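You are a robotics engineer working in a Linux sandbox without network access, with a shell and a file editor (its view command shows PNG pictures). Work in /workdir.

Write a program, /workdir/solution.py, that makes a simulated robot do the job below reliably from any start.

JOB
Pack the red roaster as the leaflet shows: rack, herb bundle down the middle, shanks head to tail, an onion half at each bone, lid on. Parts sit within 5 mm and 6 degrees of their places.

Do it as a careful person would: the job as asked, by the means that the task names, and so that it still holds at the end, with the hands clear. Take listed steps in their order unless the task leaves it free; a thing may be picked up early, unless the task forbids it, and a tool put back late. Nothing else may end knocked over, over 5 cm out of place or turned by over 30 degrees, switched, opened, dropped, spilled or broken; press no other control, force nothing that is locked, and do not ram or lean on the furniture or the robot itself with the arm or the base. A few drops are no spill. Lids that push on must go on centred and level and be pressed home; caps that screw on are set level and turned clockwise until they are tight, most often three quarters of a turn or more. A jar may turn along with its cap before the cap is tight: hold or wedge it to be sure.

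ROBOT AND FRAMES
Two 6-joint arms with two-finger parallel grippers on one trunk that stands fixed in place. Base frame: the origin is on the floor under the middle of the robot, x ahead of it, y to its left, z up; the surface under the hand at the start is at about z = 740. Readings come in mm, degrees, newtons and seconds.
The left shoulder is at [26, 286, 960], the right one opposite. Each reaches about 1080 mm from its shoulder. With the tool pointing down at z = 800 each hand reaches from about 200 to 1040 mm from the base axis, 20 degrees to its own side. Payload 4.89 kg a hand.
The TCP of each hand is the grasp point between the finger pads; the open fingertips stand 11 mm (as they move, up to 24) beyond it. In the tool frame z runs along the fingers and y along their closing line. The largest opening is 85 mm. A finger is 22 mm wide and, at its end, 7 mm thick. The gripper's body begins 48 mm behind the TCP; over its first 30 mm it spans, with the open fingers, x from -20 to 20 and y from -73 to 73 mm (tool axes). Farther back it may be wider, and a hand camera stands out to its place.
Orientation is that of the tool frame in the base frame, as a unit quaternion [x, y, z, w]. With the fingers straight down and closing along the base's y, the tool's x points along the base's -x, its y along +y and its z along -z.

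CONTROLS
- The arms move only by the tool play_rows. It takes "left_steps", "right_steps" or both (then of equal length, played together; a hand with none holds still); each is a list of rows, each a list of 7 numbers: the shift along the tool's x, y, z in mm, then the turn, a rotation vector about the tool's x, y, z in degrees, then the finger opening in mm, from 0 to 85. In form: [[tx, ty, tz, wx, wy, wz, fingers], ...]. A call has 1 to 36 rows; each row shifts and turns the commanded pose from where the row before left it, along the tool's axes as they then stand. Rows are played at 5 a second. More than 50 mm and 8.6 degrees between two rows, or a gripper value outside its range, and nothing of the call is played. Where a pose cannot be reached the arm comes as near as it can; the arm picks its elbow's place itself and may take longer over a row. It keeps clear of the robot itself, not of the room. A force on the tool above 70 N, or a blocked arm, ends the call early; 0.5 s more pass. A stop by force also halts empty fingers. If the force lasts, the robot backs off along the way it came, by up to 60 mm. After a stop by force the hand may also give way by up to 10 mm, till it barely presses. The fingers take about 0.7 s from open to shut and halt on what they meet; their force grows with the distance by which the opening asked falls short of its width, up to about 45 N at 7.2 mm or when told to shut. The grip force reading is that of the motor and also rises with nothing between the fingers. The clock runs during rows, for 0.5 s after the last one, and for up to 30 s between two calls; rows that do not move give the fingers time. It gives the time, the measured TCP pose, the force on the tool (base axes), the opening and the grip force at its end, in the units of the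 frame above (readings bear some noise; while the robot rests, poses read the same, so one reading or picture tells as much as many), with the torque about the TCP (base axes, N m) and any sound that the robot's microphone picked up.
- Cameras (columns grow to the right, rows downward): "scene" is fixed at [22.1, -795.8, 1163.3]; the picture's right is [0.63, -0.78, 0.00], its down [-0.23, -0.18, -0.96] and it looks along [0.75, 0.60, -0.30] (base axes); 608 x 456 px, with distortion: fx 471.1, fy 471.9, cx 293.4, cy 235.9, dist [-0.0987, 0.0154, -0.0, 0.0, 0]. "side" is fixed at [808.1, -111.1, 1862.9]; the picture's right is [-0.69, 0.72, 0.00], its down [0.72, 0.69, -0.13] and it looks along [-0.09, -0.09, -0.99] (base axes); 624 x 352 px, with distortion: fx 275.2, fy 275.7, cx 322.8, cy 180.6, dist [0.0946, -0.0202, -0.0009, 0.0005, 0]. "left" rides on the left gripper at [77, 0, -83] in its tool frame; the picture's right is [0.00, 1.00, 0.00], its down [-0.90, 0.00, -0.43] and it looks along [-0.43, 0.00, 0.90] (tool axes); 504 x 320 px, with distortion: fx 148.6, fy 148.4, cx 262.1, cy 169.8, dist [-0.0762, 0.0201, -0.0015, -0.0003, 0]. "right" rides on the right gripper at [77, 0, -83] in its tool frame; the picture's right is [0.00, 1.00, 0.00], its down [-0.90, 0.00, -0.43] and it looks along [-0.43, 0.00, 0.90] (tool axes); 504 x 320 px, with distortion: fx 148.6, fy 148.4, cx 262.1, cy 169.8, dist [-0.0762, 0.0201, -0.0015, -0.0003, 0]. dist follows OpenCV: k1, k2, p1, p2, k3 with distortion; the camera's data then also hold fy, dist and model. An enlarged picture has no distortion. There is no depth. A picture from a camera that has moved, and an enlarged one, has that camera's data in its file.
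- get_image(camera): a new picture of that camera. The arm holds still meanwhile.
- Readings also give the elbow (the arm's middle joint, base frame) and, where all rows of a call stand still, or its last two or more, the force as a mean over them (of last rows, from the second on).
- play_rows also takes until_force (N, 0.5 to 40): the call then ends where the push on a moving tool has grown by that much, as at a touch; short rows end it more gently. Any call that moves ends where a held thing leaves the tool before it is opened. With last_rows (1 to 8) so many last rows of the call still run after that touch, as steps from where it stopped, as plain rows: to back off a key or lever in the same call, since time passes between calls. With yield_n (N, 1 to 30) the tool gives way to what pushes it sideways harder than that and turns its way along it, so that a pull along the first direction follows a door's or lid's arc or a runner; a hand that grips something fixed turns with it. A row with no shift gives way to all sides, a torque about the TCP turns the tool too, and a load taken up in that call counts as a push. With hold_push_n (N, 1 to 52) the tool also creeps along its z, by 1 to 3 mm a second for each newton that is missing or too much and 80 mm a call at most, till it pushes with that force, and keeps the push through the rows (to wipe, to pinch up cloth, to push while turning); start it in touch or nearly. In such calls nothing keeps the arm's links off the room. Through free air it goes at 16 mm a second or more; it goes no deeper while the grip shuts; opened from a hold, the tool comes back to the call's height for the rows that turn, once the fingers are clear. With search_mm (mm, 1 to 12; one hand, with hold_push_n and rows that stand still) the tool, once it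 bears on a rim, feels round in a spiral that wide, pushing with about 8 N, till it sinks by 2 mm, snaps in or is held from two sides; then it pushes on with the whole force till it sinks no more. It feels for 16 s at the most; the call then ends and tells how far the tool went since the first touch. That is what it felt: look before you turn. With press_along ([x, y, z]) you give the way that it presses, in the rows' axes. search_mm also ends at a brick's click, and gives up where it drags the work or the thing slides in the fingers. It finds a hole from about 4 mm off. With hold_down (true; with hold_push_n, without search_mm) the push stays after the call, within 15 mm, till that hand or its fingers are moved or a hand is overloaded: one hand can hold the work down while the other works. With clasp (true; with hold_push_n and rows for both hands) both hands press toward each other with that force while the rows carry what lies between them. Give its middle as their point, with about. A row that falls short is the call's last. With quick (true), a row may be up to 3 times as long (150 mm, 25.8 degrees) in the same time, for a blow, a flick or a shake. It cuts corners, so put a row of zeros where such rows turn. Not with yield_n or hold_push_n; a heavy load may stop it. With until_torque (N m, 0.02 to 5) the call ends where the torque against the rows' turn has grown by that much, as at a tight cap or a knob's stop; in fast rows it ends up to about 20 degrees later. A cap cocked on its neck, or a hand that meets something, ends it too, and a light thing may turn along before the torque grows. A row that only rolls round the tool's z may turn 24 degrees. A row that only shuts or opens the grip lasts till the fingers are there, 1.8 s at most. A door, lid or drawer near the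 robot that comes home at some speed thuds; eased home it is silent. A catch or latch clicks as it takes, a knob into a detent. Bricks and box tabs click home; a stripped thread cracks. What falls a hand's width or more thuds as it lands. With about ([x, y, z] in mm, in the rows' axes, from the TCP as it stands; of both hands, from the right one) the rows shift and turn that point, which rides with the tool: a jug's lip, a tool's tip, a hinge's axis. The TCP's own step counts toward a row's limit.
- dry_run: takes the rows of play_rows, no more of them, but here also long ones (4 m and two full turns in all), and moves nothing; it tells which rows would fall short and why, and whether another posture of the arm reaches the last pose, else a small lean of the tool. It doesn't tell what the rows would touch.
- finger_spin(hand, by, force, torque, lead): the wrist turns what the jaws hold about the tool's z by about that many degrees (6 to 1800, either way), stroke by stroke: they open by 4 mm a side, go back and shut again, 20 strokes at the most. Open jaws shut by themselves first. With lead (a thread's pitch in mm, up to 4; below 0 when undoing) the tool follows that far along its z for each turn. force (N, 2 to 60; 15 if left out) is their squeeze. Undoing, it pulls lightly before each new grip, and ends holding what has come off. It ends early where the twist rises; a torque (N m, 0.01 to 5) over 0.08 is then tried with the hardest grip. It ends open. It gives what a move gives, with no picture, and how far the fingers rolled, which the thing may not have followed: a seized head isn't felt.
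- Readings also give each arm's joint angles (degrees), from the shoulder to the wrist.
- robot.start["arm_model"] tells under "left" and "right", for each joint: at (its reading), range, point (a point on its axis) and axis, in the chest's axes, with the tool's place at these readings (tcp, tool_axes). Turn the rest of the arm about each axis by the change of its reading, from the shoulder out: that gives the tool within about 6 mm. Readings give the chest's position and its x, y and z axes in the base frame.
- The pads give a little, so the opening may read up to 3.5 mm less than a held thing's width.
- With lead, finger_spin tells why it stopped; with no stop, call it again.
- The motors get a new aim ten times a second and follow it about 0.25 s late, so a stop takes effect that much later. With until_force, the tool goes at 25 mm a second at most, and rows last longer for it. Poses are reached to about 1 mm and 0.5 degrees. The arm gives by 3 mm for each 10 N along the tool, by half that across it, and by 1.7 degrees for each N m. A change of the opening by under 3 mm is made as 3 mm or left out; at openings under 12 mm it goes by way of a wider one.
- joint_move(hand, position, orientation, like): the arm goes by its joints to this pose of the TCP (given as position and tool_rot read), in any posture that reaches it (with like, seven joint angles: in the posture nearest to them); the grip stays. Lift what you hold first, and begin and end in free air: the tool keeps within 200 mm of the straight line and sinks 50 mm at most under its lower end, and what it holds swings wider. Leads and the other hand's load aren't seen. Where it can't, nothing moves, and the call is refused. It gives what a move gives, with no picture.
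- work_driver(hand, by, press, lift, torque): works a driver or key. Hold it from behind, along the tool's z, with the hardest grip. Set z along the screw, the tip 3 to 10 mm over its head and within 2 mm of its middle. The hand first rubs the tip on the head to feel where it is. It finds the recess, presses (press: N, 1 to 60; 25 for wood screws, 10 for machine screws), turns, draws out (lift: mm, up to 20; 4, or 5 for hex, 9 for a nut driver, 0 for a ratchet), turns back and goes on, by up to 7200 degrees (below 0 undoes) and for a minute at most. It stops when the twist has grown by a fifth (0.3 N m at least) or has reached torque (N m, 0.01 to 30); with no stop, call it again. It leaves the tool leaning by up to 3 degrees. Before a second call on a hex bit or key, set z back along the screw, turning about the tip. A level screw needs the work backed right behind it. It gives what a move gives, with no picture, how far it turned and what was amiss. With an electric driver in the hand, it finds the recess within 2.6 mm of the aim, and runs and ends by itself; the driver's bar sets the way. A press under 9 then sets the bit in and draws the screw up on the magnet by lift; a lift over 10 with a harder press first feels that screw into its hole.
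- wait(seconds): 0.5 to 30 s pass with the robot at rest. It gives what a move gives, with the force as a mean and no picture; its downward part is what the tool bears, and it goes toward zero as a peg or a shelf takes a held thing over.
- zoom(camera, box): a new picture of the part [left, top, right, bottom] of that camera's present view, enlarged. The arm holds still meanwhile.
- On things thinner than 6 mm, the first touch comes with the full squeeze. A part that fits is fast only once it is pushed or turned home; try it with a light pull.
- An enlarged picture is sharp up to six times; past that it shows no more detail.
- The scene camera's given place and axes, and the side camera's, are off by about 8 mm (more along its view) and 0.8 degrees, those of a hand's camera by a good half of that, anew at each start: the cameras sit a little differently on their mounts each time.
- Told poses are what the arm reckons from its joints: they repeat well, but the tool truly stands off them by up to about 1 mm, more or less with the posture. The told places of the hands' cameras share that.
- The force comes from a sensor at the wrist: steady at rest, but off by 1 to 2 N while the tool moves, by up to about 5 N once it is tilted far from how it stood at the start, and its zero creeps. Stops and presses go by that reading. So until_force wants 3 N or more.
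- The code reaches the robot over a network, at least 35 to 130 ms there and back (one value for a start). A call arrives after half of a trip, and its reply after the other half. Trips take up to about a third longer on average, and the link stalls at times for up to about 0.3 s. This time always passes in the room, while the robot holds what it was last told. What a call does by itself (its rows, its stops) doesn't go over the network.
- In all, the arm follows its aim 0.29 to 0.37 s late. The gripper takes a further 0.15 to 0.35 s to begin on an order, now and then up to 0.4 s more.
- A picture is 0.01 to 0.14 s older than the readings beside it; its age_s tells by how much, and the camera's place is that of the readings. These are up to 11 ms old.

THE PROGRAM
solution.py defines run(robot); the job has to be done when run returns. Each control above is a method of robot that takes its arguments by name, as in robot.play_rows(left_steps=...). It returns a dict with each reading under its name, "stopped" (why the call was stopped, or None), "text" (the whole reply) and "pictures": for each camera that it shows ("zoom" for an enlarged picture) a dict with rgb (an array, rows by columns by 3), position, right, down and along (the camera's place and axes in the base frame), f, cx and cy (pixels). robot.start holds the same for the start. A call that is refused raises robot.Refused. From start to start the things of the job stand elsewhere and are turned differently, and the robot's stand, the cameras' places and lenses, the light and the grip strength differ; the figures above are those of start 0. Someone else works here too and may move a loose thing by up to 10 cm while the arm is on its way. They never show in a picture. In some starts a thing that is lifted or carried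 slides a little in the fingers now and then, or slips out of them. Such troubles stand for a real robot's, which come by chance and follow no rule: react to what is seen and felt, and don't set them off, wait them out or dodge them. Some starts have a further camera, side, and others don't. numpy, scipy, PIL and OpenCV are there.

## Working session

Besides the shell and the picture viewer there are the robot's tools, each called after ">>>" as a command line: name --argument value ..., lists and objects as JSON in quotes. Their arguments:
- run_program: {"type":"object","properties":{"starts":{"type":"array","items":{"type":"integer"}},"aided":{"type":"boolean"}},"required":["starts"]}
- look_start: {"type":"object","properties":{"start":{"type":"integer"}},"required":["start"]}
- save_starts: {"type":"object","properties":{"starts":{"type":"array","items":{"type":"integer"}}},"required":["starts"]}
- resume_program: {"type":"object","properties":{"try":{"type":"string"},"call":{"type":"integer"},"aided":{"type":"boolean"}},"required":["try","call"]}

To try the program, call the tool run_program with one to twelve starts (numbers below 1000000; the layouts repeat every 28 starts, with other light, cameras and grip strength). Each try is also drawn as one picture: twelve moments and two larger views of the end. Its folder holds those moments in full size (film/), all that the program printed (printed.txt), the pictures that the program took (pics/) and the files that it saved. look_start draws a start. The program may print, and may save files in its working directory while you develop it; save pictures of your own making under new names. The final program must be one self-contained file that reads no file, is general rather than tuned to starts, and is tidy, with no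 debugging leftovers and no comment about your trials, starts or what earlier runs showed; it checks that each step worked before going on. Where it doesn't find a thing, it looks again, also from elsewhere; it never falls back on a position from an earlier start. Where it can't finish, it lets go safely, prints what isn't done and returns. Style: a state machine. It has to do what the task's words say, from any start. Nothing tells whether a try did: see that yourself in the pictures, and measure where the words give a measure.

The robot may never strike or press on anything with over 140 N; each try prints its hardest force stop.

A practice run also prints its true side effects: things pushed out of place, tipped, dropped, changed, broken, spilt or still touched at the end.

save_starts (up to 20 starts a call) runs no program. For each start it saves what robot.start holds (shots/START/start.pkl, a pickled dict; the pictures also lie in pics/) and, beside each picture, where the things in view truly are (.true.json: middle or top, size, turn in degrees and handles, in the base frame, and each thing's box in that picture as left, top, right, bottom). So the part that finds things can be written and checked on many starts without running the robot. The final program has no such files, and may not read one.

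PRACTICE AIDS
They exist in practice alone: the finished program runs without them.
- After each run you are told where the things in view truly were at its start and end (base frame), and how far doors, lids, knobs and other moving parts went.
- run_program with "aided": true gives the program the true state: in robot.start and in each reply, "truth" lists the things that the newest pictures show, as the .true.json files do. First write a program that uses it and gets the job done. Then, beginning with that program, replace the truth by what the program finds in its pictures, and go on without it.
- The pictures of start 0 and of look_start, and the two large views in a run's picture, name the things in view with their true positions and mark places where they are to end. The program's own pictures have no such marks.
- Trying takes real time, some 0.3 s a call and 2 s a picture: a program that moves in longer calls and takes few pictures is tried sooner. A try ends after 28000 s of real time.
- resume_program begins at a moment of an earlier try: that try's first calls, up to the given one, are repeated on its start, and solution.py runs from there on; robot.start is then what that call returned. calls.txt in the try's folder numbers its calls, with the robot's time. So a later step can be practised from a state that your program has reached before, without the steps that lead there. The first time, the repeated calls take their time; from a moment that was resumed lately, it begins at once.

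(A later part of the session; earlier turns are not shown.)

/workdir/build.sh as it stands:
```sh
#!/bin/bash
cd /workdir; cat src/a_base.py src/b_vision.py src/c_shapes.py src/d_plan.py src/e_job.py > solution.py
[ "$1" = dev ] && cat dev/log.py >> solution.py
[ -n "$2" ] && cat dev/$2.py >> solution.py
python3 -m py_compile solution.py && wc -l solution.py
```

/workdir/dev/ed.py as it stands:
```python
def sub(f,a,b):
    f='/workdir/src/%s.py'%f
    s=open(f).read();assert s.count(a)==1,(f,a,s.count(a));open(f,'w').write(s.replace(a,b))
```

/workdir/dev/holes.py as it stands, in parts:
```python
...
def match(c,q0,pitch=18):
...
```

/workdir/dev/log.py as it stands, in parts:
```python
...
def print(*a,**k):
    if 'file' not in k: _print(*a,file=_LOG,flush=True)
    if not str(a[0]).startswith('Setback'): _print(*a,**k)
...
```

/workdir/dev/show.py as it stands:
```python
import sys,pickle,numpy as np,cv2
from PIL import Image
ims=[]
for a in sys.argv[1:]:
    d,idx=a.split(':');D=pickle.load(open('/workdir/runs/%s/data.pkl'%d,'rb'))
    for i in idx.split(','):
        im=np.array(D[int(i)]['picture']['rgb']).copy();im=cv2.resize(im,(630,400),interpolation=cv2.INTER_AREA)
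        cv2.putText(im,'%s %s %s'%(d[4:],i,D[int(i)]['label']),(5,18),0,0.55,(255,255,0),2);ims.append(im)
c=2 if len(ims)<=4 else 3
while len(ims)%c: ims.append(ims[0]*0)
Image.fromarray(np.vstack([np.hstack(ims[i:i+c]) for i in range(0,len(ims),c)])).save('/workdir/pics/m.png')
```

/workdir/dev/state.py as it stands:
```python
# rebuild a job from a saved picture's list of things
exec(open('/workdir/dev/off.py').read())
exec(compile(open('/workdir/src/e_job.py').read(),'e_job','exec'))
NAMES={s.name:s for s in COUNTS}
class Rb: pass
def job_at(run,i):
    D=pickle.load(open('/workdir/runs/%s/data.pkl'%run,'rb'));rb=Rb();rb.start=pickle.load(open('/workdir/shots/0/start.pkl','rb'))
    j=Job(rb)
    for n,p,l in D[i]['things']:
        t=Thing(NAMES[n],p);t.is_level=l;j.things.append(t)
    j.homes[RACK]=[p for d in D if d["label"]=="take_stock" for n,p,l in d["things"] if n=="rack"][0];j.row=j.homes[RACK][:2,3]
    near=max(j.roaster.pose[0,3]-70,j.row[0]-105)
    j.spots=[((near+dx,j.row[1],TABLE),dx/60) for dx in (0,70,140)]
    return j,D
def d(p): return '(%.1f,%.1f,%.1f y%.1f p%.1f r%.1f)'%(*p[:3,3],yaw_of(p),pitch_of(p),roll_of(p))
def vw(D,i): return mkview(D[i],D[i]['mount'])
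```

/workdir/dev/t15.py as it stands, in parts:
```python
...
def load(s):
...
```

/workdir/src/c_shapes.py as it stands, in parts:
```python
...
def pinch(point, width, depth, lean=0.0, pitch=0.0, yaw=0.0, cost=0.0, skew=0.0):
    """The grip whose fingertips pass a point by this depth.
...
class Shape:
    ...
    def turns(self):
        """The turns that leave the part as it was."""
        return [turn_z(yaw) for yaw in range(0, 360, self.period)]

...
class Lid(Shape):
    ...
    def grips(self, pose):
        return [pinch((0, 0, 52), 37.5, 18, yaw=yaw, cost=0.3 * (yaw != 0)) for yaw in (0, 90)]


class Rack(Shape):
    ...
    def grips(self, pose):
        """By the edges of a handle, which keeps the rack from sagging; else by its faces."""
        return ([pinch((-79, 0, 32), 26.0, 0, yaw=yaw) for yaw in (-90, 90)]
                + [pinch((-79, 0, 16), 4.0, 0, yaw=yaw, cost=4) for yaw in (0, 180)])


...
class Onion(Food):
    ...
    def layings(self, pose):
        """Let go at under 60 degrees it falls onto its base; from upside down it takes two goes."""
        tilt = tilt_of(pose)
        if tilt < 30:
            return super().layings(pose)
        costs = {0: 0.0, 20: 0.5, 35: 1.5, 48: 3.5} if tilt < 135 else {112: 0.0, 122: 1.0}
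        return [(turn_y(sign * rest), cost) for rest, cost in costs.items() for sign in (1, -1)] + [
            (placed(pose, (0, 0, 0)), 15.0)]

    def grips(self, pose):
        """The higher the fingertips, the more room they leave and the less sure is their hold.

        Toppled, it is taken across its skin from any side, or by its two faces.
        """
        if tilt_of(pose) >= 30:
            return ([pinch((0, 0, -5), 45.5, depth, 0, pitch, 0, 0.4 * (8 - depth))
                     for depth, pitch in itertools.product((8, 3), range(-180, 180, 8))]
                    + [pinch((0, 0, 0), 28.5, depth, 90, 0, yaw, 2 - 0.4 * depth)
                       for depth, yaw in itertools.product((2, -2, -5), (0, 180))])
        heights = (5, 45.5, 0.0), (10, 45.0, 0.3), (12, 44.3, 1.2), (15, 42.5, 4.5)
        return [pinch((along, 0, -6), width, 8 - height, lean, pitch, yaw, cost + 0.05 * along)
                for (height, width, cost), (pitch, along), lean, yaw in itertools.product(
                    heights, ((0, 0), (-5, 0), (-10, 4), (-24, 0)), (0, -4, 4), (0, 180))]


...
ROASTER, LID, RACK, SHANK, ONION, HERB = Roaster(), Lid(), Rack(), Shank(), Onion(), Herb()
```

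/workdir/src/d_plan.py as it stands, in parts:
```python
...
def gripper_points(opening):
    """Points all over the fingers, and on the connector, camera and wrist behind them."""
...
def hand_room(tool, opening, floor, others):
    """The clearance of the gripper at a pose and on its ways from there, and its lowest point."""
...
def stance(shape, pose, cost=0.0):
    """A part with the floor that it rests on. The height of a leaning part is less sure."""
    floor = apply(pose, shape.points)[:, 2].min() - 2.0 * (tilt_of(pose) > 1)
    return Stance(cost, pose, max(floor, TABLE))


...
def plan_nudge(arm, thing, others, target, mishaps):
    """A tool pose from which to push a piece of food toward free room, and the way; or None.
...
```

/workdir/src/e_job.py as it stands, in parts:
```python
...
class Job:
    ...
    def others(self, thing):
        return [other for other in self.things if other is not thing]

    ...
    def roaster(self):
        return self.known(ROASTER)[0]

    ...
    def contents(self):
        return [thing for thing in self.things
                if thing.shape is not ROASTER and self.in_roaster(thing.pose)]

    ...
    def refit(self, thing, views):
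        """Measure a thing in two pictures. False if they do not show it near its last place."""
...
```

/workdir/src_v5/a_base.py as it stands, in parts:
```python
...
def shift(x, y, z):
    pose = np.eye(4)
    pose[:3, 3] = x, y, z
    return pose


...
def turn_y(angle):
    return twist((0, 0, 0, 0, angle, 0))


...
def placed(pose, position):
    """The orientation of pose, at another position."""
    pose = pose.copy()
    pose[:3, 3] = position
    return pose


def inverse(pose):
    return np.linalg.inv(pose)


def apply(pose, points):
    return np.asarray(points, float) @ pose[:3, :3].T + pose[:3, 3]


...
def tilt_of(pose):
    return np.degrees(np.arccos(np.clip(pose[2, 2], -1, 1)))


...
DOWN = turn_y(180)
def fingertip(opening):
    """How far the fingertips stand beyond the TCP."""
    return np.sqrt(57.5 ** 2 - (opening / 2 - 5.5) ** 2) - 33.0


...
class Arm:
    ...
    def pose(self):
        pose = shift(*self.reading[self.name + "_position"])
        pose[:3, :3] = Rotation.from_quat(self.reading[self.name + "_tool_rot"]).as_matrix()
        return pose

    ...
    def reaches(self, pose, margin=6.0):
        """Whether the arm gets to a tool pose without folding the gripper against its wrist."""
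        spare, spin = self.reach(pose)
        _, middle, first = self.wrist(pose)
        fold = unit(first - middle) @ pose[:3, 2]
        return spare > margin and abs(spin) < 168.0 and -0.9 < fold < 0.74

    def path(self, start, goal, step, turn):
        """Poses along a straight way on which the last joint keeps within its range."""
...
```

```bash
cd /workdir && cat > dev/t47.py <<'EOF'
exec(open('/workdir/dev/state.py').read())
for run,i in (('037_start201',68),('037_start201',90),('037_start201',101),('037_start205',80),('037_start208',113),('037_start208',131)):
    j,D=job_at(run,i);R=inverse(j.roaster.pose);th=[t for t in j.contents() if t.shape is ONION][0];oth=j.others(th)
    print(run,i,'at',(R@th.pose)[:3,3],'axis',(R@th.pose)[:3,2],[t.shape.name for t in j.contents()])
    res=[]
    for g in th.shape.grips(th.pose):
        for t in th.shape.turns():
            s=stance(th.shape,th.pose@t);tool=s.pose@g.entry.tool
            if tilt_of(tool@DOWN)<60:
                P=gripper_points(round(g.entry.width+4));W=apply(tool,P)
                room,low=hand_room(tool,g.entry.width+4,0,oth)
                res.append((min(room,low-s.floor-1),room,low-s.floor,g.entry.width,tilt_of(tool@DOWN),j.right.reaches(tool)))
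    for w in (45.5,28.5): print('    ',np.array(sorted([r for r in res if r[3]==w],reverse=True)[:2],float).round(1).tolist())
    for mis in (1,4):
        p=plan_nudge(j.right,th,oth,j.roaster.pose,mis)
        print('      ',mis,p and (d(R@p[0]@shift(0,0,fingertip(0))@DOWN),'tilt %.0f'%tilt_of(p[0]@DOWN),R[:3,:3]@p[1],'room %.1f'%hand_room(p[0],4,0,oth)[0]))
EOF
python3 dev/t47.py; python3 dev/show.py 037_start201:99,100 037_start208:114,129
```

```text
037_start201 68 at [68.06 51.01 34.17] axis [ 0.92 -0.1  -0.38] ['rack', 'herb bundle', 'onion half']
     [[-1.5, -1.1, -0.5, 45.5, 42.3, 1.0], [-2.3, -0.8, -1.3, 45.5, 45.5, 1.0]]
     [[-35.2, -35.2, 13.6, 28.5, 32.8, 1.0], [-35.2, -35.2, 13.6, 28.5, 32.8, 1.0]]
       1 ('(93.8,37.8,44.8 y0.3 p0.0 r15.0)', 'tilt 15', array([-36.  ,  -0.16,   0.  ]), 'room 3.8')
       4 ('(93.8,37.8,44.8 y0.3 p0.0 r15.0)', 'tilt 15', array([-36.  ,  -0.16,   0.  ]), 'room 3.8')
037_start201 90 at [35.17 55.9  33.14] axis [ 0.83 -0.37 -0.41] ['rack', 'onion half']
     [[-1.7, -1.0, -0.7, 45.5, 44.0, 1.0], [-1.7, -1.0, -0.7, 45.5, 44.0, 1.0]]
     [[1.8, 1.8, 15.8, 28.5, 26.0, 1.0], [1.8, 1.8, 15.8, 28.5, 26.0, 1.0]]
       1 ('(64.5,53.2,43.3 y22.6 p0.0 r15.0)', 'tilt 15', array([-33.25, -13.81,   0.01]), 'room 8.8')
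       4 ('(64.5,53.2,43.3 y22.6 p0.0 r15.0)', 'tilt 15', array([-33.25, -13.81,   0.01]), 'room 8.8')
037_start201 101 at [ 8.65 56.03 32.67] axis [ 0.69 -0.57 -0.45] ['rack', 'onion half']
     [[0.4, 1.1, 1.4, 45.5, 39.4, 1.0], [0.2, 0.2, 1.4, 45.5, 39.4, 1.0]]
     [[10.0, 10.0, 11.1, 28.5, 38.8, 1.0], [9.2, 10.9, 10.2, 28.5, 42.4, 1.0]]
       1 ('(-4.5,65.6,45.2 y90.3 p-0.0 r0.0)', 'tilt 0', array([  0.22, -36.  ,  -0.  ]), 'room 4.7')
       4 ('(-4.5,65.6,45.2 y90.3 p-0.0 r0.0)', 'tilt 0', array([  0.22, -36.  ,  -0.  ]), 'room 4.7')
037_start205 80 at [34.63 57.31 31.52] axis [ 0.89 -0.05 -0.45] ['rack', 'onion half']
     [[-2.5, -2.5, -1.4, 45.5, 45.3, 1.0], [-2.7, -2.7, -1.1, 45.5, 46.0, 1.0]]
     [[-5.4, -5.4, 3.3, 28.5, 53.6, 1.0], [-8.4, -8.4, 5.7, 28.5, 53.6, 1.0]]
       1 ('(62.7,54.2,42.9 y22.6 p0.0 r15.0)', 'tilt 15', array([-33.24, -13.82,   0.  ]), 'room 8.1')
       4 ('(62.7,54.2,42.9 y22.6 p0.0 r15.0)', 'tilt 15', array([-33.24, -13.82,   0.  ]), 'room 8.1')
037_start208 113 at [ 39.05 -59.17  32.35] axis [ 0.78 -0.4  -0.48] ['rack', 'onion half']
     [[-2.6, -2.6, -1.0, 45.5, 46.1, 1.0], [-2.6, -2.6, -1.0, 45.5, 46.1, 1.0]]
     [[-46.6, -46.6, 11.1, 28.5, 37.3, 1.0], [-46.6, -46.6, 11.1, 28.5, 37.3, 1.0]]
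       1 ('(66.0,-54.0,44.6 y162.1 p0.0 r15.0)', 'tilt 15', array([-34.26,  11.05,  -0.  ]), 'room 7.6')
       4 ('(66.0,-54.0,44.6 y162.1 p0.0 r15.0)', 'tilt 15', array([-34.26,  11.05,  -0.  ]), 'room 7.6')
037_start208 131 at [ 24.1  -58.73  32.04] axis [-0.48 -0.4  -0.78] ['rack', 'onion half']
     [[-0.6, -0.2, 0.4, 45.5, 45.9, 1.0], [-0.6, -0.2, 0.4, 45.5, 45.9, 1.0]]
     [[-45.1, -45.1, -1.3, 28.5, 59.5, 0.0], [-45.1, -45.1, -1.3, 28.5, 59.5, 0.0]]
       1 ('(25.6,-51.9,49.5 y-171.9 p-10.5 r10.7)', 'tilt 15', array([-29.16,  21.11,  -0.  ]), 'room 12.0')
       4 ('(25.5,-43.5,44.3 y-125.9 p0.0 r0.0)', 'tilt 0', array([-29.16,  21.11,  -0.  ]), 'room 10.6')
```

View /workdir/pics/m.png

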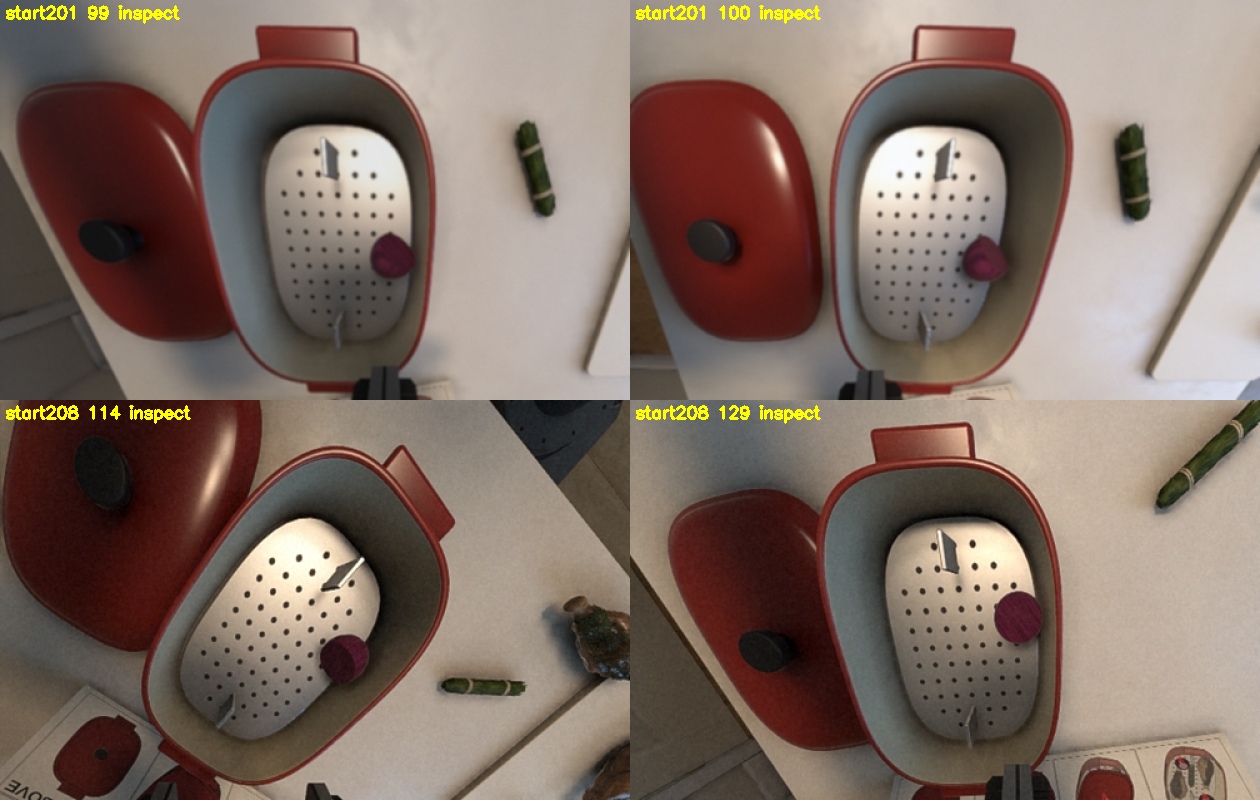

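```bash
cd /workdir && cat > /tmp/e.py <<'EOF'
exec(open('/workdir/dev/ed.py').read())
sub('c_shapes','''pinch((0, 0, 0), 28.5, depth, 90, 0, yaw, 2 - 0.4 * depth)
                       for depth, yaw in itertools.product((2, -2, -5), (0, 180))])''','''pinch((0, 0, 0), 28.5, depth, 0, 90, yaw, 2 - 0.4 * depth)
                       for depth, yaw in itertools.product((2, -2, -5), (-90, 90))])''')
sub('c_shapes','''        costs = {0: 0.0, 20: 0.5, 35: 1.5, 48: 3.5} if tilt < 135 else {112: 0.0, 122: 1.0}
        return [(turn_y(sign * rest), cost) for rest, cost in costs.items() for sign in (1, -1)] + [
            (placed(pose, (0, 0, 0)), 15.0)]
''','''        costs = ({0: 0.0, 20: 0.5, 35: 1.5, 48: 3.5, 62: 12.0, 120: 15.0} if tilt < 135 else
                 {112: 0.0, 122: 1.0, 180: 15.0})
        return [(turn_y(sign * rest), cost) for rest, cost in costs.items() for sign in (1, -1)]
''')
EOF
python3 /tmp/e.py; python3 dev/t46.py onion 037_start201 037_start205 037_start208 | grep -v "was (-2.1" | cut -c1-130; ./build.sh dev wall
```

```text
start201 68 onion half NONE 1.5s | was (-17.9,0.0,-10.8 y180.0 p-72.0 r180.0) 2 8 room 1.2/12.0
start201 79 onion half NONE 1.5s | was (-18.6,0.0,-8.3 y180.0 p-80.0 r180.0) 2 8 room 0.3/12.0
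start201 82 onion half NONE 1.5s | was (-18.6,0.0,-8.3 y180.0 p-80.0 r180.0) 2 8 room 0.2/12.0
start201 85 onion half NONE 1.5s | was (-15.6,0.0,-15.5 y180.0 p-56.0 r180.0) 2 8 room 4.3/12.0
start201 90 onion r 1.5s out (21.8,0.0,0.0 y-90.0 p0.0 r-90.0) tilt 26/42 2 6 room 0.9/8.2 | was (-13.6,0.0,-7.4 y180.0 p-80.0 r18
start201 93 onion half NONE 1.6s | was (-13.6,0.0,-7.4 y180.0 p-80.0 r180.0) 2 8 room -0.2/12.0
start201 96 onion half NONE 1.6s | was (-18.8,0.0,-5.7 y180.0 p-88.0 r180.0) 2 8 room 1.9/12.0
start201 101 onion r 1.6s out (21.8,0.0,0.0 y-90.0 p0.0 r-90.0) tilt 32/42 4 6 room 4.0/8.5 | was (-13.8,0.0,-3.6 y0.0 p-84.0 r0.0
start205 54 onion half NONE 1.6s | was (-10.0,0.0,-21.0 y180.0 p-32.0 r180.0) 2 8 room 0.5/12.0
start205 57 onion half NONE 1.6s | was (-10.0,0.0,-21.0 y180.0 p-32.0 r180.0) 3 8 room 0.5/10.8
start205 60 onion half NONE 1.6s | was (-10.0,0.0,-21.0 y180.0 p-32.0 r180.0) 2 8 room 0.2/12.0
start205 69 onion half NONE 1.6s | was (-8.9,0.0,-15.6 y180.0 p-40.0 r180.0) 2 8 room 0.0/12.0
start205 72 onion half NONE 1.6s | was (-8.9,0.0,-15.6 y180.0 p-40.0 r180.0) 2 8 room -0.1/12.0
start205 75 onion half NONE 1.6s | was (-8.9,0.0,-15.6 y180.0 p-40.0 r180.0) 2 8 room 0.3/12.0
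start205 80 onion half NONE 1.7s | was (-18.6,0.0,-8.3 y180.0 p-80.0 r180.0) 2 8 room -0.2/12.0
start205 83 onion half NONE 1.6s | was (-18.6,0.0,-8.3 y180.0 p-80.0 r180.0) 2 8 room -0.2/12.0
start208 87 onion r 1.9s out (-13.8,0.0,-3.6 y0.0 p-84.0 r0.0) tilt 35/49 8 8 room 12.0/6.6 | was (-13.8,0.0,-3.6 y0.0 p-84.0 r0.0
start208 113 onion half NONE 1.8s | was (-7.7,0.0,-22.2 y180.0 p-24.0 r180.0) 3 8 room 3.2/12.0
start208 122 onion r 1.6s out (21.8,0.0,0.0 y-90.0 p0.0 r-90.0) tilt 40/55 3 2 room 2.9/12.0 | was (16.9,0.0,-13.3 y180.0 p64.0 r1
start208 131 onion half NONE 1.8s | was (-15.6,0.0,-15.5 y180.0 p-56.0 r180.0) 2 8 room 1.5/12.0
start208 134 onion r 1.6s out (7.3,0.0,-16.7 y180.0 p32.0 r180.0) tilt 20/26 8 8 room 8.1/12.0 | was (-8.9,0.0,-15.6 y180.0 p-40.0
start208 147 onion r 2.6s out (-13.4,0.0,-1.6 y0.0 p-76.0 r0.0) tilt 45/41 8 8 room 12.0/12.0 | was (-13.8,0.0,-3.6 y0.0 p-84.0 r0
2096 solution.py
```

>>> run_program --starts '[201,205,208,197,199,193]' --aided true

```text
start 201: the program ran to its end; ended at 810 s after 382 calls; force stops 0; side effects: none; picture: runs/038_start201/film.png
truly, at the start (base frame, mm): red roaster middle [788.0, -135.0, 784.0], turned -90.0 degrees; roasting rack middle [724.0, 67.0, 771.0], turned 98.0 degrees; seared lamb shank middle [678.0, 317.0, 778.0], turned -177.0 degrees; red onion half middle [876.0, 319.0, 766.0], turned 40.0 degrees; seared lamb shank middle [675.0, 212.0, 778.0], turned -16.0 degrees; red onion half middle [889.0, 159.0, 760.0], turned 169.0 degrees; herb bundle middle [983.0, 187.0, 749.0], turned -69.0 degrees; red roaster lid middle [779.0, -339.0, 770.0], turned -88.0 degrees; white prep board middle [785.0, 255.0, 746.0], turned -89.0 degrees
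truly, at the end (base frame, mm): red roaster middle [788.0, -135.0, 784.0], turned -90.0 degrees; roasting rack middle [789.0, -136.0, 775.0], turned 89.0 degrees; seared lamb shank middle [678.0, 317.0, 778.0], turned -177.0 degrees; red onion half middle [876.0, 319.0, 766.0], turned 40.0 degrees; seared lamb shank middle [675.0, 212.0, 778.0], turned -16.0 degrees; red onion half middle [858.0, -98.0, 767.0], turned 4.0 degrees; herb bundle middle [788.0, -136.0, 762.0], turned -91.0 degrees; red roaster lid middle [779.0, -339.0, 770.0], turned -88.0 degrees
The roaster is packed.

start 205: the program ran to its end; ended at 908 s after 418 calls; force stops 0; side effects: none; picture: runs/038_start205/film.png
truly, at the start (base frame, mm): red roaster middle [754.0, -318.0, 784.0], turned -90.0 degrees; roasting rack middle [783.0, -129.0, 771.0], turned -91.0 degrees; seared lamb shank middle [696.0, 95.0, 778.0], turned 0.0 degrees; red onion half middle [800.0, 92.0, 766.0], turned 2.0 degrees; seared lamb shank middle [696.0, 17.0, 778.0], turned 0.0 degrees; red onion half middle [818.0, 17.0, 766.0], turned -90.0 degrees; herb bundle middle [942.0, 58.0, 761.0], turned -55.0 degrees; red roaster lid middle [824.0, -527.0, 770.0], turned -87.0 degrees; white prep board middle [788.0, 56.0, 746.0], turned -90.0 degrees
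truly, at the end (base frame, mm): red roaster middle [754.0, -318.0, 784.0], turned -90.0 degrees; roasting rack middle [755.0, -317.0, 775.0], turned 90.0 degrees; seared lamb shank middle [696.0, 95.0, 778.0], turned 0.0 degrees; red onion half middle [800.0, 92.0, 766.0], turned 2.0 degrees; seared lamb shank middle [696.0, 17.0, 778.0], turned 0.0 degrees; red onion half middle [824.0, -280.0, 767.0], turned -13.0 degrees; herb bundle middle [752.0, -319.0, 762.0], turned -91.0 degrees; red roaster lid middle [824.0, -527.0, 770.0], turned -87.0 degrees
The roaster is packed.

start 208: the program ran to its end; ended at 823 s after 380 calls; force stops 0; side effects: none; picture: runs/038_start208/film.png
truly, at the start (base frame, mm): red roaster middle [791.0, -267.0, 784.0], turned -92.0 degrees; roasting rack middle [817.0, -73.0, 771.0], turned -91.0 degrees; seared lamb shank middle [705.0, 144.0, 778.0], turned 1.0 degrees; red onion half middle [820.0, 132.0, 766.0], turned 91.0 degrees; seared lamb shank middle [625.0, -24.0, 766.0], turned -88.0 degrees; red onion half middle [765.0, 73.0, 766.0], turned -90.0 degrees; herb bundle middle [948.0, 59.0, 761.0], turned 58.0 degrees; red roaster lid middle [787.0, -479.0, 770.0], turned -90.0 degrees; white prep board middle [797.0, 106.0, 746.0], turned -89.0 degrees
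truly, at the end (base frame, mm): red roaster middle [791.0, -267.0, 784.0], turned -92.0 degrees; roasting rack middle [790.0, -267.0, 775.0], turned -92.0 degrees; seared lamb shank middle [705.0, 144.0, 778.0], turned 1.0 degrees; red onion half middle [820.0, 132.0, 766.0], turned 91.0 degrees; seared lamb shank middle [625.0, -24.0, 766.0], turned -88.0 degrees; red onion half middle [719.0, -302.0, 767.0], turned 26.0 degrees; herb bundle middle [789.0, -268.0, 762.0], turned 88.0 degrees; red roaster lid middle [787.0, -479.0, 770.0], turned -90.0 degrees
The roaster is packed.

start 197: the program ran to its end; ended at 684 s after 304 calls; force stops 0; side effects: none; picture: runs/038_start197/film.png
truly, at the start (base frame, mm): red roaster middle [720.0, -330.0, 784.0], turned -94.0 degrees; roasting rack middle [751.0, -132.0, 771.0], turned -92.0 degrees; seared lamb shank middle [614.0, 116.0, 778.0], turned -180.0 degrees; red onion half middle [773.0, 90.0, 766.0], turned -87.0 degrees; seared lamb shank middle [625.0, 26.0, 778.0], turned 175.0 degrees; red onion half middle [750.0, 17.0, 766.0], turned -170.0 degrees; herb bundle middle [894.0, 17.0, 761.0], turned -41.0 degrees; red roaster lid middle [735.0, -537.0, 770.0], turned -90.0 degrees; white prep board middle [745.0, 49.0, 746.0], turned -87.0 degrees
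truly, at the end (base frame, mm): red roaster middle [715.0, -330.0, 784.0], turned -95.0 degrees; roasting rack middle [711.0, -330.0, 775.0], turned -96.0 degrees; seared lamb shank middle [614.0, 116.0, 778.0], turned -180.0 degrees; red onion half middle [773.0, 90.0, 766.0], turned -87.0 degrees; seared lamb shank middle [625.0, 26.0, 778.0], turned 175.0 degrees; red onion half middle [622.0, -347.0, 767.0], turned 53.0 degrees; herb bundle middle [650.0, -133.0, 749.0], turned -120.0 degrees; red roaster lid middle [735.0, -537.0, 770.0], turned -90.0 degrees
Cannot go on: dev: stuck
Not in place: herb bundle, far onion half

start 199: the program ran to its end; ended at 852 s after 415 calls; force stops 0; side effects: none; picture: runs/038_start199/film.png
truly, at the start (base frame, mm): red roaster middle [841.0, -236.0, 784.0], turned -88.0 degrees; roasting rack middle [855.0, -43.0, 771.0], turned -90.0 degrees; seared lamb shank middle [752.0, 198.0, 778.0], turned 165.0 degrees; red onion half middle [865.0, 192.0, 766.0], turned -90.0 degrees; seared lamb shank middle [743.0, 114.0, 778.0], turned 0.0 degrees; red onion half middle [859.0, 97.0, 766.0], turned 151.0 degrees; herb bundle middle [971.0, 204.0, 761.0], turned -59.0 degrees; red roaster lid middle [802.0, -440.0, 770.0], turned -89.0 degrees; white prep board middle [835.0, 153.0, 746.0], turned -90.0 degrees
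truly, at the end (base frame, mm): red roaster middle [841.0, -236.0, 784.0], turned -88.0 degrees; roasting rack middle [842.0, -236.0, 775.0], turned -89.0 degrees; seared lamb shank middle [752.0, 198.0, 778.0], turned 165.0 degrees; red onion half middle [865.0, 192.0, 766.0], turned -90.0 degrees; seared lamb shank middle [743.0, 114.0, 778.0], turned 0.0 degrees; red onion half middle [911.0, -197.0, 767.0], turned -139.0 degrees; herb bundle middle [842.0, -236.0, 762.0], turned -89.0 degrees; red roaster lid middle [802.0, -440.0, 770.0], turned -89.0 degrees
The rack is not where it was.
The roaster is packed.

start 193: the program ran to its end; ended at 1027 s after 460 calls; force stops 0; side effects: none; picture: runs/038_start193/film.png
truly, at the start (base frame, mm): red roaster middle [857.0, -127.0, 784.0], turned -91.0 degrees; roasting rack middle [831.0, 60.0, 771.0], turned -90.0 degrees; seared lamb shank middle [727.0, 309.0, 778.0], turned -12.0 degrees; red onion half middle [846.0, 288.0, 766.0], turned 102.0 degrees; seared lamb shank middle [745.0, 205.0, 778.0], turned 3.0 degrees; red onion half middle [922.0, 246.0, 766.0], turned -173.0 degrees; herb bundle middle [1022.0, 234.0, 757.0], turned -119.0 degrees; red roaster lid middle [835.0, -337.0, 770.0], turned -90.0 degrees; white prep board middle [834.0, 250.0, 746.0], turned -87.0 degrees
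truly, at the end (base frame, mm): red roaster middle [857.0, -127.0, 784.0], turned -91.0 degrees; roasting rack middle [858.0, -127.0, 775.0], turned -91.0 degrees; seared lamb shank middle [727.0, 309.0, 778.0], turned -12.0 degrees; red onion half middle [846.0, 288.0, 766.0], turned 102.0 degrees; seared lamb shank middle [745.0, 205.0, 778.0], turned 3.0 degrees; red onion half middle [927.0, -91.0, 767.0], turned -117.0 degrees; herb bundle middle [857.0, -128.0, 762.0], turned -91.0 degrees; red roaster lid middle [835.0, -337.0, 770.0], turned -90.0 degrees
The roaster is packed.
```

```bash
cd /workdir; python3 dev/sum.py runs/038_* | sed 's/scan(\])//g' | grep -E "^==|<|END" | grep -v "herb" | cut -c1-170; grep -A3 -E "draw|in: onion" runs/038_start197/log.txt | grep -E "draw|in: onion|#" | cut -c1-130 | tail -24
```

```text
== runs/038_start193
c164 p49 onion m[ -0.3,0.1,0.0 y0.0 t0] x-2.1 room 12.0/1.0 R g0.77 f21.6 c0.81 <SLIP forced at [ 95.1 -13.4 134.9]> <dropped> scan('onion half ERR(-1.6,-0.2,1.8 y0.0 t18
c208 p62 onion <no grip on the onion half> !onion~[3.2,1.4,0.7 y0.0 t180] =1
c283 p81 onion m[ 0.3,0.2,-0.0 y0.0 t0] x-2.1 room 12.0/1.0 R g0.78 f21.7 c0.82 <SLIP forced at [ 88.5 -21.9 135.1]> <dropped> scan('onion half ERR(-1.7,-1.0,-2.6 y0.0 t1
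c326 p94 onion <no grip on the onion half> !onion~[-2.8,-0.8,-3.4 y0.0 t132] =1
c436 p121 onion m[ -0.2,0.4,-0.0 y0.0 t0] x-2.1 room 12.0/1.0 R g0.99 f20.5 c0.75 h-0.0 =3 <The roaster is packed.>
END t=1027 real 1262 setbacks 6 transfers 23 pics 128
== runs/038_start197
c125 p41 onion m[ 0.6,1.7,0.0 y0.0 t0] x-2.1 room 12.0/1.0 R g0.93 f23.0 c0.77 <SLIP forced at [ 94.9  11.9 135.7]> <dropped> scan('onion half ERR(1.1,1.3,4.4 y0.0 t180)'
c150 p50 onion x12.1 room 1.4/12.0 R g0.53 <the fingers have not closed on the onion half as they should> !onion~[-2.1,1.8,7.3 y0.0 t180] =2
c166 p53 onion x-5.2 room 3.4/12.0 R g0.94 <the fingers have not closed on the onion half as they should> !onion~[1.9,-0.3,4.1 y0.0 t180] =2
c179 p56 onion x25.8 room 7.3/12.0 R g0.61 <the onion half has moved> !onion~[-2.7,2.2,8.6 y0.0 t180] =2
c207 p63 onion <no grip on the onion half> !onionLOST[-2.8,2.5,8.7 y0.0 t180] <the onion half is not where it was in the roaster> scan('onion half ERR(0.6,0.5,-0.4 y0.0 t
c225 p69 onion x-12.1 room 1.1/10.1 R g0.53 <the fingers did not get to the onion half> !onion~[-2.1,2.2,8.6 y0.0 t180] =1
c236 p72 onion x7.7 room -1.3/12.0 R g0.49 <the fingers have not closed on the onion half as they should> !onion~[0.1,-1.4,6.4 y0.0 t180] =1
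c252 p75 onion x-7.7 room -1.9/12.0 R g0.91 <the fingers did not get to the onion half> !onion~[-2.0,2.0,8.7 y0.0 t180] =1 <no grip on the onion half> !onionLOST[-2.5,2.0
c281 p84 onion x12.1 room 0.5/12.0 R g0.51 <the fingers have not closed on the onion half as they should> !onion~[-1.9,2.2,7.8 y0.0 t180] =1
END t=684 real 858 setbacks 50 transfers 16 pics 87
== runs/038_start199
c37 p17 rack m[ -0.3,-0.4,-0.0 y0.0 t0] x-79.0 room 12.0/3.2 R g0.93 <the fingers have not closed on the rack as they should> =0
c53 p22 rack m[LOST  -73.3,-28.4,-0.0 y4.0 t0] <The rack is not where it was.> scan('rack ERR(0.4,-1.7,-0.6 y-0.6 t0)']) =0
c173 p56 onion m[ 0.1,0.3,-0.0 y0.0 t0] x-0.5 room 12.0/1.7 R g0.82 f15.7 c0.84 <SLIP forced at [ 96.5  22.2 135.7]> <dropped> scan('onion half ERR(2.0,-0.7,2.3 y0.0 t180
c238 p75 onion m[ 0.7,0.3,0.0 y0.0 t0] x-2.1 room 12.0/1.0 R g0.75 f18.3 c0.71 <SLIP forced at [ 95.9  17.  135. ]> <dropped> scan('onion half ERR(-0.3,-1.8,1.8 y0.0 t180
c263 p84 onion x-12.1 room 1.5/12.0 R g0.95 <the fingers have not closed on the onion half as they should> !onion~[4.0,-0.3,3.7 y0.0 t180] =2
c297 p91 onion x-1.9 room 2.6/12.0 R g0.68 <the fingers have not closed on the onion half as they should> !onion~[2.4,-0.5,2.3 y0.0 t180] =1
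c313 p94 onion x-5.6 room 1.0/12.0 R g0.93 f18.9 <SLIP after 6.3s moved [-70.1 132.6 123.7] carry> <SOUND ['heard: thud']> <the held thing left the tool> scan('onion half
c391 p116 onion m[ 0.4,-0.4,0.0 y0.0 t0] x-2.1 room 12.0/1.0 R g0.79 f19.1 c0.76 h-0.3 =3 <The roaster is packed.>
END t=852 real 1031 setbacks 8 transfers 21 pics 123
== runs/038_start201
c201 p64 onion m[ -0.2,0.6,0.0 y0.0 t0] x-2.1 room 12.0/1.0 R g0.82 f38.1 c0.85 <SLIP forced at [-94.5  20.6 135.2]> <dropped> scan('onion half ERR(-0.1,0.0,-0.2 y0.0 t12
c245 p77 onion <no grip on the onion half> !onion~[0.8,0.8,0.1 y0.0 t119] =1
c315 p94 onion m[ 0.8,1.1,0.0 y0.0 t0] x-2.1 room 12.0/1.0 R g0.80 f37.1 c0.85 <SLIP forced at [ 90.6 -22.6 134.9]> <dropped> scan('onion half ERR(-0.2,0.6,0.8 y0.0 t0)']
c340 p103 onion x-10.6 room -0.8/12.0 R g0.88 <the fingers did not get to the onion half> =2
c351 p106 onion x-10.6 room -1.2/12.0 R g0.86 <the fingers did not get to the onion half> =2
c362 p109 onion x-2.6 room -0.3/-1.7 R g0.67 f33.9 c0.83 h2.7 =3 <The roaster is packed.>
END t=810 real 1019 setbacks 8 transfers 17 pics 114
== runs/038_start205
c145 p45 onion m[ -0.7,0.3,0.0 y0.0 t0] x-2.1 room 12.0/1.0 R g0.78 f34.4 c0.83 <SLIP forced at [-92.7  20.3 134.1]> <SOUND ['heard: thud']> <dropped> scan('onion half ER
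c188 p58 onion <no grip on the onion half> =1
c281 p82 onion m[ -0.6,0.6,0.0 y0.0 t0] x-2.1 room 12.0/0.4 R g0.79 f34.7 <SLIP after 2.2s moved [ -0.4   0.6 139. ] carry> <SOUND ['heard: thud']> <the held thing left t
c299 p89 onion m[ -0.3,0.6,0.0 y0.0 t0] x-2.1 room 12.0/0.4 R g0.79 f34.8 c0.83 <SLIP forced at [-92.8 -18.9 136.7]> <dropped> scan('onion half ERR(0.0,0.8,-0.6 y0.0 t0)'
c342 p102 onion <no grip on the onion half> =1
c394 p115 onion m[ -0.7,0.4,0.0 y0.0 t0] x-2.1 room 12.0/0.4 R g0.77 f35.0 c0.82 h-0.2 =3 <The roaster is packed.>
END t=908 real 1168 setbacks 7 transfers 19 pics 122
== runs/038_start208
c153 p49 onion m[ -0.7,-0.4,0.0 y0.0 t0] x-2.1 room 12.0/1.0 R g0.91 f30.0 c0.79 <SLIP forced at [ 91.8  17.6 135.8]> <dropped> scan('onion half ERR(-0.3,-0.2,0.8 y0.0 t1
c196 p62 onion <no grip on the onion half> !onion~[-0.1,-0.1,1.9 y0.0 t119] =1
c206 p64 onion <no grip on the onion half> !onion~[-0.1,-0.4,0.3 y0.0 t120] =1
c261 p79 onion m[ -0.1,0.5,0.0 y0.0 t0] x-2.1 room 12.0/1.0 R g0.79 f30.2 c0.92 <SLIP forced at [-44.2  -7.3 134.8]> <dropped> scan('onion half ERR(-1.3,-0.6,-0.5 y0.0 t1
c304 p92 onion <no grip on the onion half> !onion~[-1.4,0.3,-0.9 y0.0 t120] =1
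c356 p105 onion m[ -0.4,0.4,0.0 y0.0 t0] x-2.1 room 12.0/1.0 R g0.98 f22.8 c0.76 h-0.1 =3 <The roaster is packed.>
END t=824 real 1021 setbacks 7 transfers 18 pics 112
    #100 r 24 rows ask 0.0 -> [716.3, -358.3, 794.0] F [0.0, -2.0, 3.8] w 0.0 f 23.4 
   in: onion half (78.0,43.8,37.9 y129.1 p41.4 r161.4) TRUE (-76.0,-45.4,27.0 y169.0 p-0.0 r0.0) t180
   in: onion half (84.9,39.8,34.3 y-178.6 p35.2 r-171.1) TRUE (-82.4,-40.8,27.0 y159.0 p-0.0 r0.0) t180
   in: onion half (87.8,30.8,31.0 y9.9 p36.3 r-164.3) TRUE (-89.1,-30.3,27.0 y146.0 p-0.0 r0.0) t180
   in: onion half (92.4,29.0,35.6 y-177.7 p50.0 r-167.3) TRUE (-89.1,-30.3,27.0 y146.0 p-0.0 r0.0) t180
   in: onion half (92.4,29.0,35.7 y-177.7 p49.7 r-167.4) TRUE (-89.1,-30.3,27.0 y146.0 p-0.0 r0.0) t180
   draw (623.1,-350.9,824.8 y22.5 p-0.0 r0.0) [ 33.3 -13.8   0. ]
    #209 r 20 rows ask 0.0 -> [623.0, -351.1, 835.0] F [0.1, 0.0, 0.3] w 0.0 f 23.2 
    #210 r 18 rows ask 0.0 -> [622.9, -350.9, 820.9] F [-0.4, -0.1, 0.2] w 0.0 f 23.6 
    #211 r 24 rows ask 0.0 -> [657.2, -365.9, 820.8] F [-0.7, 0.0, -0.4] w 0.0 f 23.6 
   in: onion half (88.0,27.4,23.0 y127.8 p47.8 r160.5) TRUE (-89.1,-30.3,27.0 y146.0 p-0.0 r0.0) t180
   in: onion half (92.0,27.7,35.6 y179.8 p39.0 r-163.4) TRUE (-89.2,-29.3,27.0 y148.0 p-0.0 r0.0) t180
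   in: onion half (90.4,29.6,33.4 y-113.5 p22.2 r176.0) TRUE (-89.8,-28.9,27.0 y150.0 p-0.0 r0.0) t180
   in: onion half (93.0,27.3,35.7 y-176.6 p54.6 r-163.4) TRUE (-89.8,-28.9,27.0 y150.0 p-0.0 r0.0) t180
   draw (621.1,-349.1,824.9 y-22.5 p-0.0 r0.0) [ 33.3 -13.8   0. ]
    #265 r 20 rows ask 0.0 -> [621.1, -348.4, 835.4] F [-0.7, -0.2, -0.1] w 0.0 f 23.5 
    #266 r 19 rows ask 0.0 -> [621.2, -348.3, 820.5] F [0.0, 0.2, 0.0] w 0.0 f 23.8 
    #267 r 24 rows ask 0.0 -> [654.1, -362.4, 820.7] F [-0.3, 0.5, -0.7] w 0.0 f 23.3 
   in: onion half (91.3,25.9,31.3 y124.8 p36.0 r-179.2) TRUE (-89.8,-28.9,27.0 y150.0 p-0.0 r0.0) t180
   in: onion half (93.6,22.5,34.8 y179.4 p38.0 r-161.3) TRUE (-91.2,-25.0,27.0 y148.0 p-0.0 r0.0) t180
   draw (621.6,-345.3,823.2 y67.5 p-0.0 r0.0) [ 33.3 -13.8   0. ]
    #299 r 20 rows ask 0.0 -> [621.8, -344.5, 833.9] F [-0.6, 0.7, -0.1] w 0.0 f 26.3 
    #300 r 19 rows ask 0.0 -> [621.7, -344.6, 819.1] F [-0.6, 0.3, -0.1] w 0.0 f 26.4 
    #301 r 24 rows ask 0.0 -> [654.8, -358.2, 818.9] F [-0.4, 0.4, -0.6] w 0.0 f 26.8 
```

```bash
cd /workdir && cat > dev/t48.py <<'EOF'
# refit of toppled onions
exec(open('/workdir/dev/state.py').read())
import re,multiprocessing as mp
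def cases():
    out=[]
    for run in sorted(os.listdir('/workdir/runs')):
        if not re.match(r'03[0-9]_',run): continue
        try: D=pickle.load(open('/workdir/runs/%s/data.pkl'%run,'rb'))
        except Exception: continue
        i=0;last=None
        while i<len(D)-1:
            if D[i]['label'] in('inspect','measure') and D[i+1]['label']==D[i]['label']:
                for k,(n,p,l) in enumerate(D[i]['things']):
                    if n!='onion half': continue
                    T=[t for t in D[i]['truth'] if t['name']=='red onion half' and np.hypot(*(p[:2,3]-t['centre'][:2]))<15 and t['tilt']>30]
                    v=D[i]['picture'];loc=(p[:3,3]-v['position'])@np.array([v['right'],v['down'],v['along']]).T;px=v['f']*loc[:2]/loc[2]+[v['cx'],v['cy']]
                    h,w=np.shape(v['rgb'])[:2]
                    if T and .2*w<px[0]<.8*w and .1*h<px[1]<.9*h: out.append((run,i,k,T[0]))
                i+=2
            else: i+=1
    return out
if not os.path.exists('/workdir/dev/t48.pkl'): pickle.dump(cases(),open('/workdir/dev/t48.pkl','wb'))
C=pickle.load(open('/workdir/dev/t48.pkl','rb'))
_J={}
def one(c):
    run,i,k,T=c
    j,D=job_at(run,i);th=j.things[k];V=[vw(D,i),vw(D,i+1)]
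    ok=j.refit(th,V);top=apply(th.pose,ONION.points)[:,2];mid=(top.max()+top.min())/2
    return run,i,ok,T['tilt'],tilt_of(th.pose),np.hypot(*(th.pose[:2,3]-T['centre'][:2])),th.pose[2,3]-T['centre'][2]
if __name__=='__main__':
    sel=C[::int(sys.argv[1])];t0=time.time()
    R=mp.Pool(2).map(one,sel)
    print(len(C),len(sel),'%.0fs'%(time.time()-t0))
    for lo,hi in((30,80),(80,110),(110,140),(140,181)):
        r=[x for x in R if lo<=x[3]<hi];e=np.array([(x[4]-x[3],x[5],x[6]) for x in r])
        if len(r): print(lo,hi,len(r),'lost',sum(not x[2] for x in r),'tilt>15:',(abs(e[:,0])>15).sum(),'rms',np.sqrt((e**2).mean(0)),'z>4',(abs(e[:,2])>4).sum())
    for x in R:
        if abs(x[4]-x[3])>15 and len(sys.argv)>2: print('   %s %d %s true %d got %.0f xy %.1f z %.1f'%x)
EOF
timeout 570 python3 dev/t48.py 2 v
```

```text
168 84 51s
30 80 8 lost 0 tilt>15: 2 rms [28.71  5.43  4.93] z>4 2
80 110 16 lost 0 tilt>15: 1 rms [9.23 2.01 3.62] z>4 2
110 140 42 lost 0 tilt>15: 2 rms [10.2   1.57  1.68] z>4 1
140 181 18 lost 0 tilt>15: 14 rms [33.37  2.6   4.73] z>4 7
   030_start10 76 True true 77 got 123 xy 4.7 z -3.6
   030_start10 84 True true 84 got 105 xy 3.9 z 2.4
   030_start105 109 True true 180 got 162 xy 1.4 z 3.1
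   031_start105 88 True true 74 got 140 xy 14.0 z 12.3
   037_start218 66 True true 180 got 153 xy 1.3 z 2.5
   037_start222 99 True true 180 got 144 xy 2.8 z -0.1
   038_start193 60 True true 180 got 161 xy 2.3 z 0.4
   038_start193 73 True true 120 got 167 xy 3.5 z -5.0
   038_start193 94 True true 132 got 163 xy 4.9 z -2.9
   038_start197 51 True true 180 got 144 xy 2.8 z 7.4
   038_start197 57 True true 180 got 129 xy 3.5 z 8.6
   038_start197 63 True true 180 got 142 xy 2.2 z 7.9
   038_start197 70 True true 180 got 144 xy 3.0 z 7.7
   038_start197 76 True true 180 got 125 xy 2.9 z 8.5
   038_start197 82 True true 180 got 144 xy 3.0 z 4.2
   038_start199 63 True true 180 got 149 xy 2.6 z 1.8
   038_start199 82 True true 180 got 158 xy 2.7 z 1.9
   038_start199 89 True true 180 got 149 xy 3.3 z 2.8
   038_start199 97 True true 180 got 119 xy 4.4 z 1.0
```

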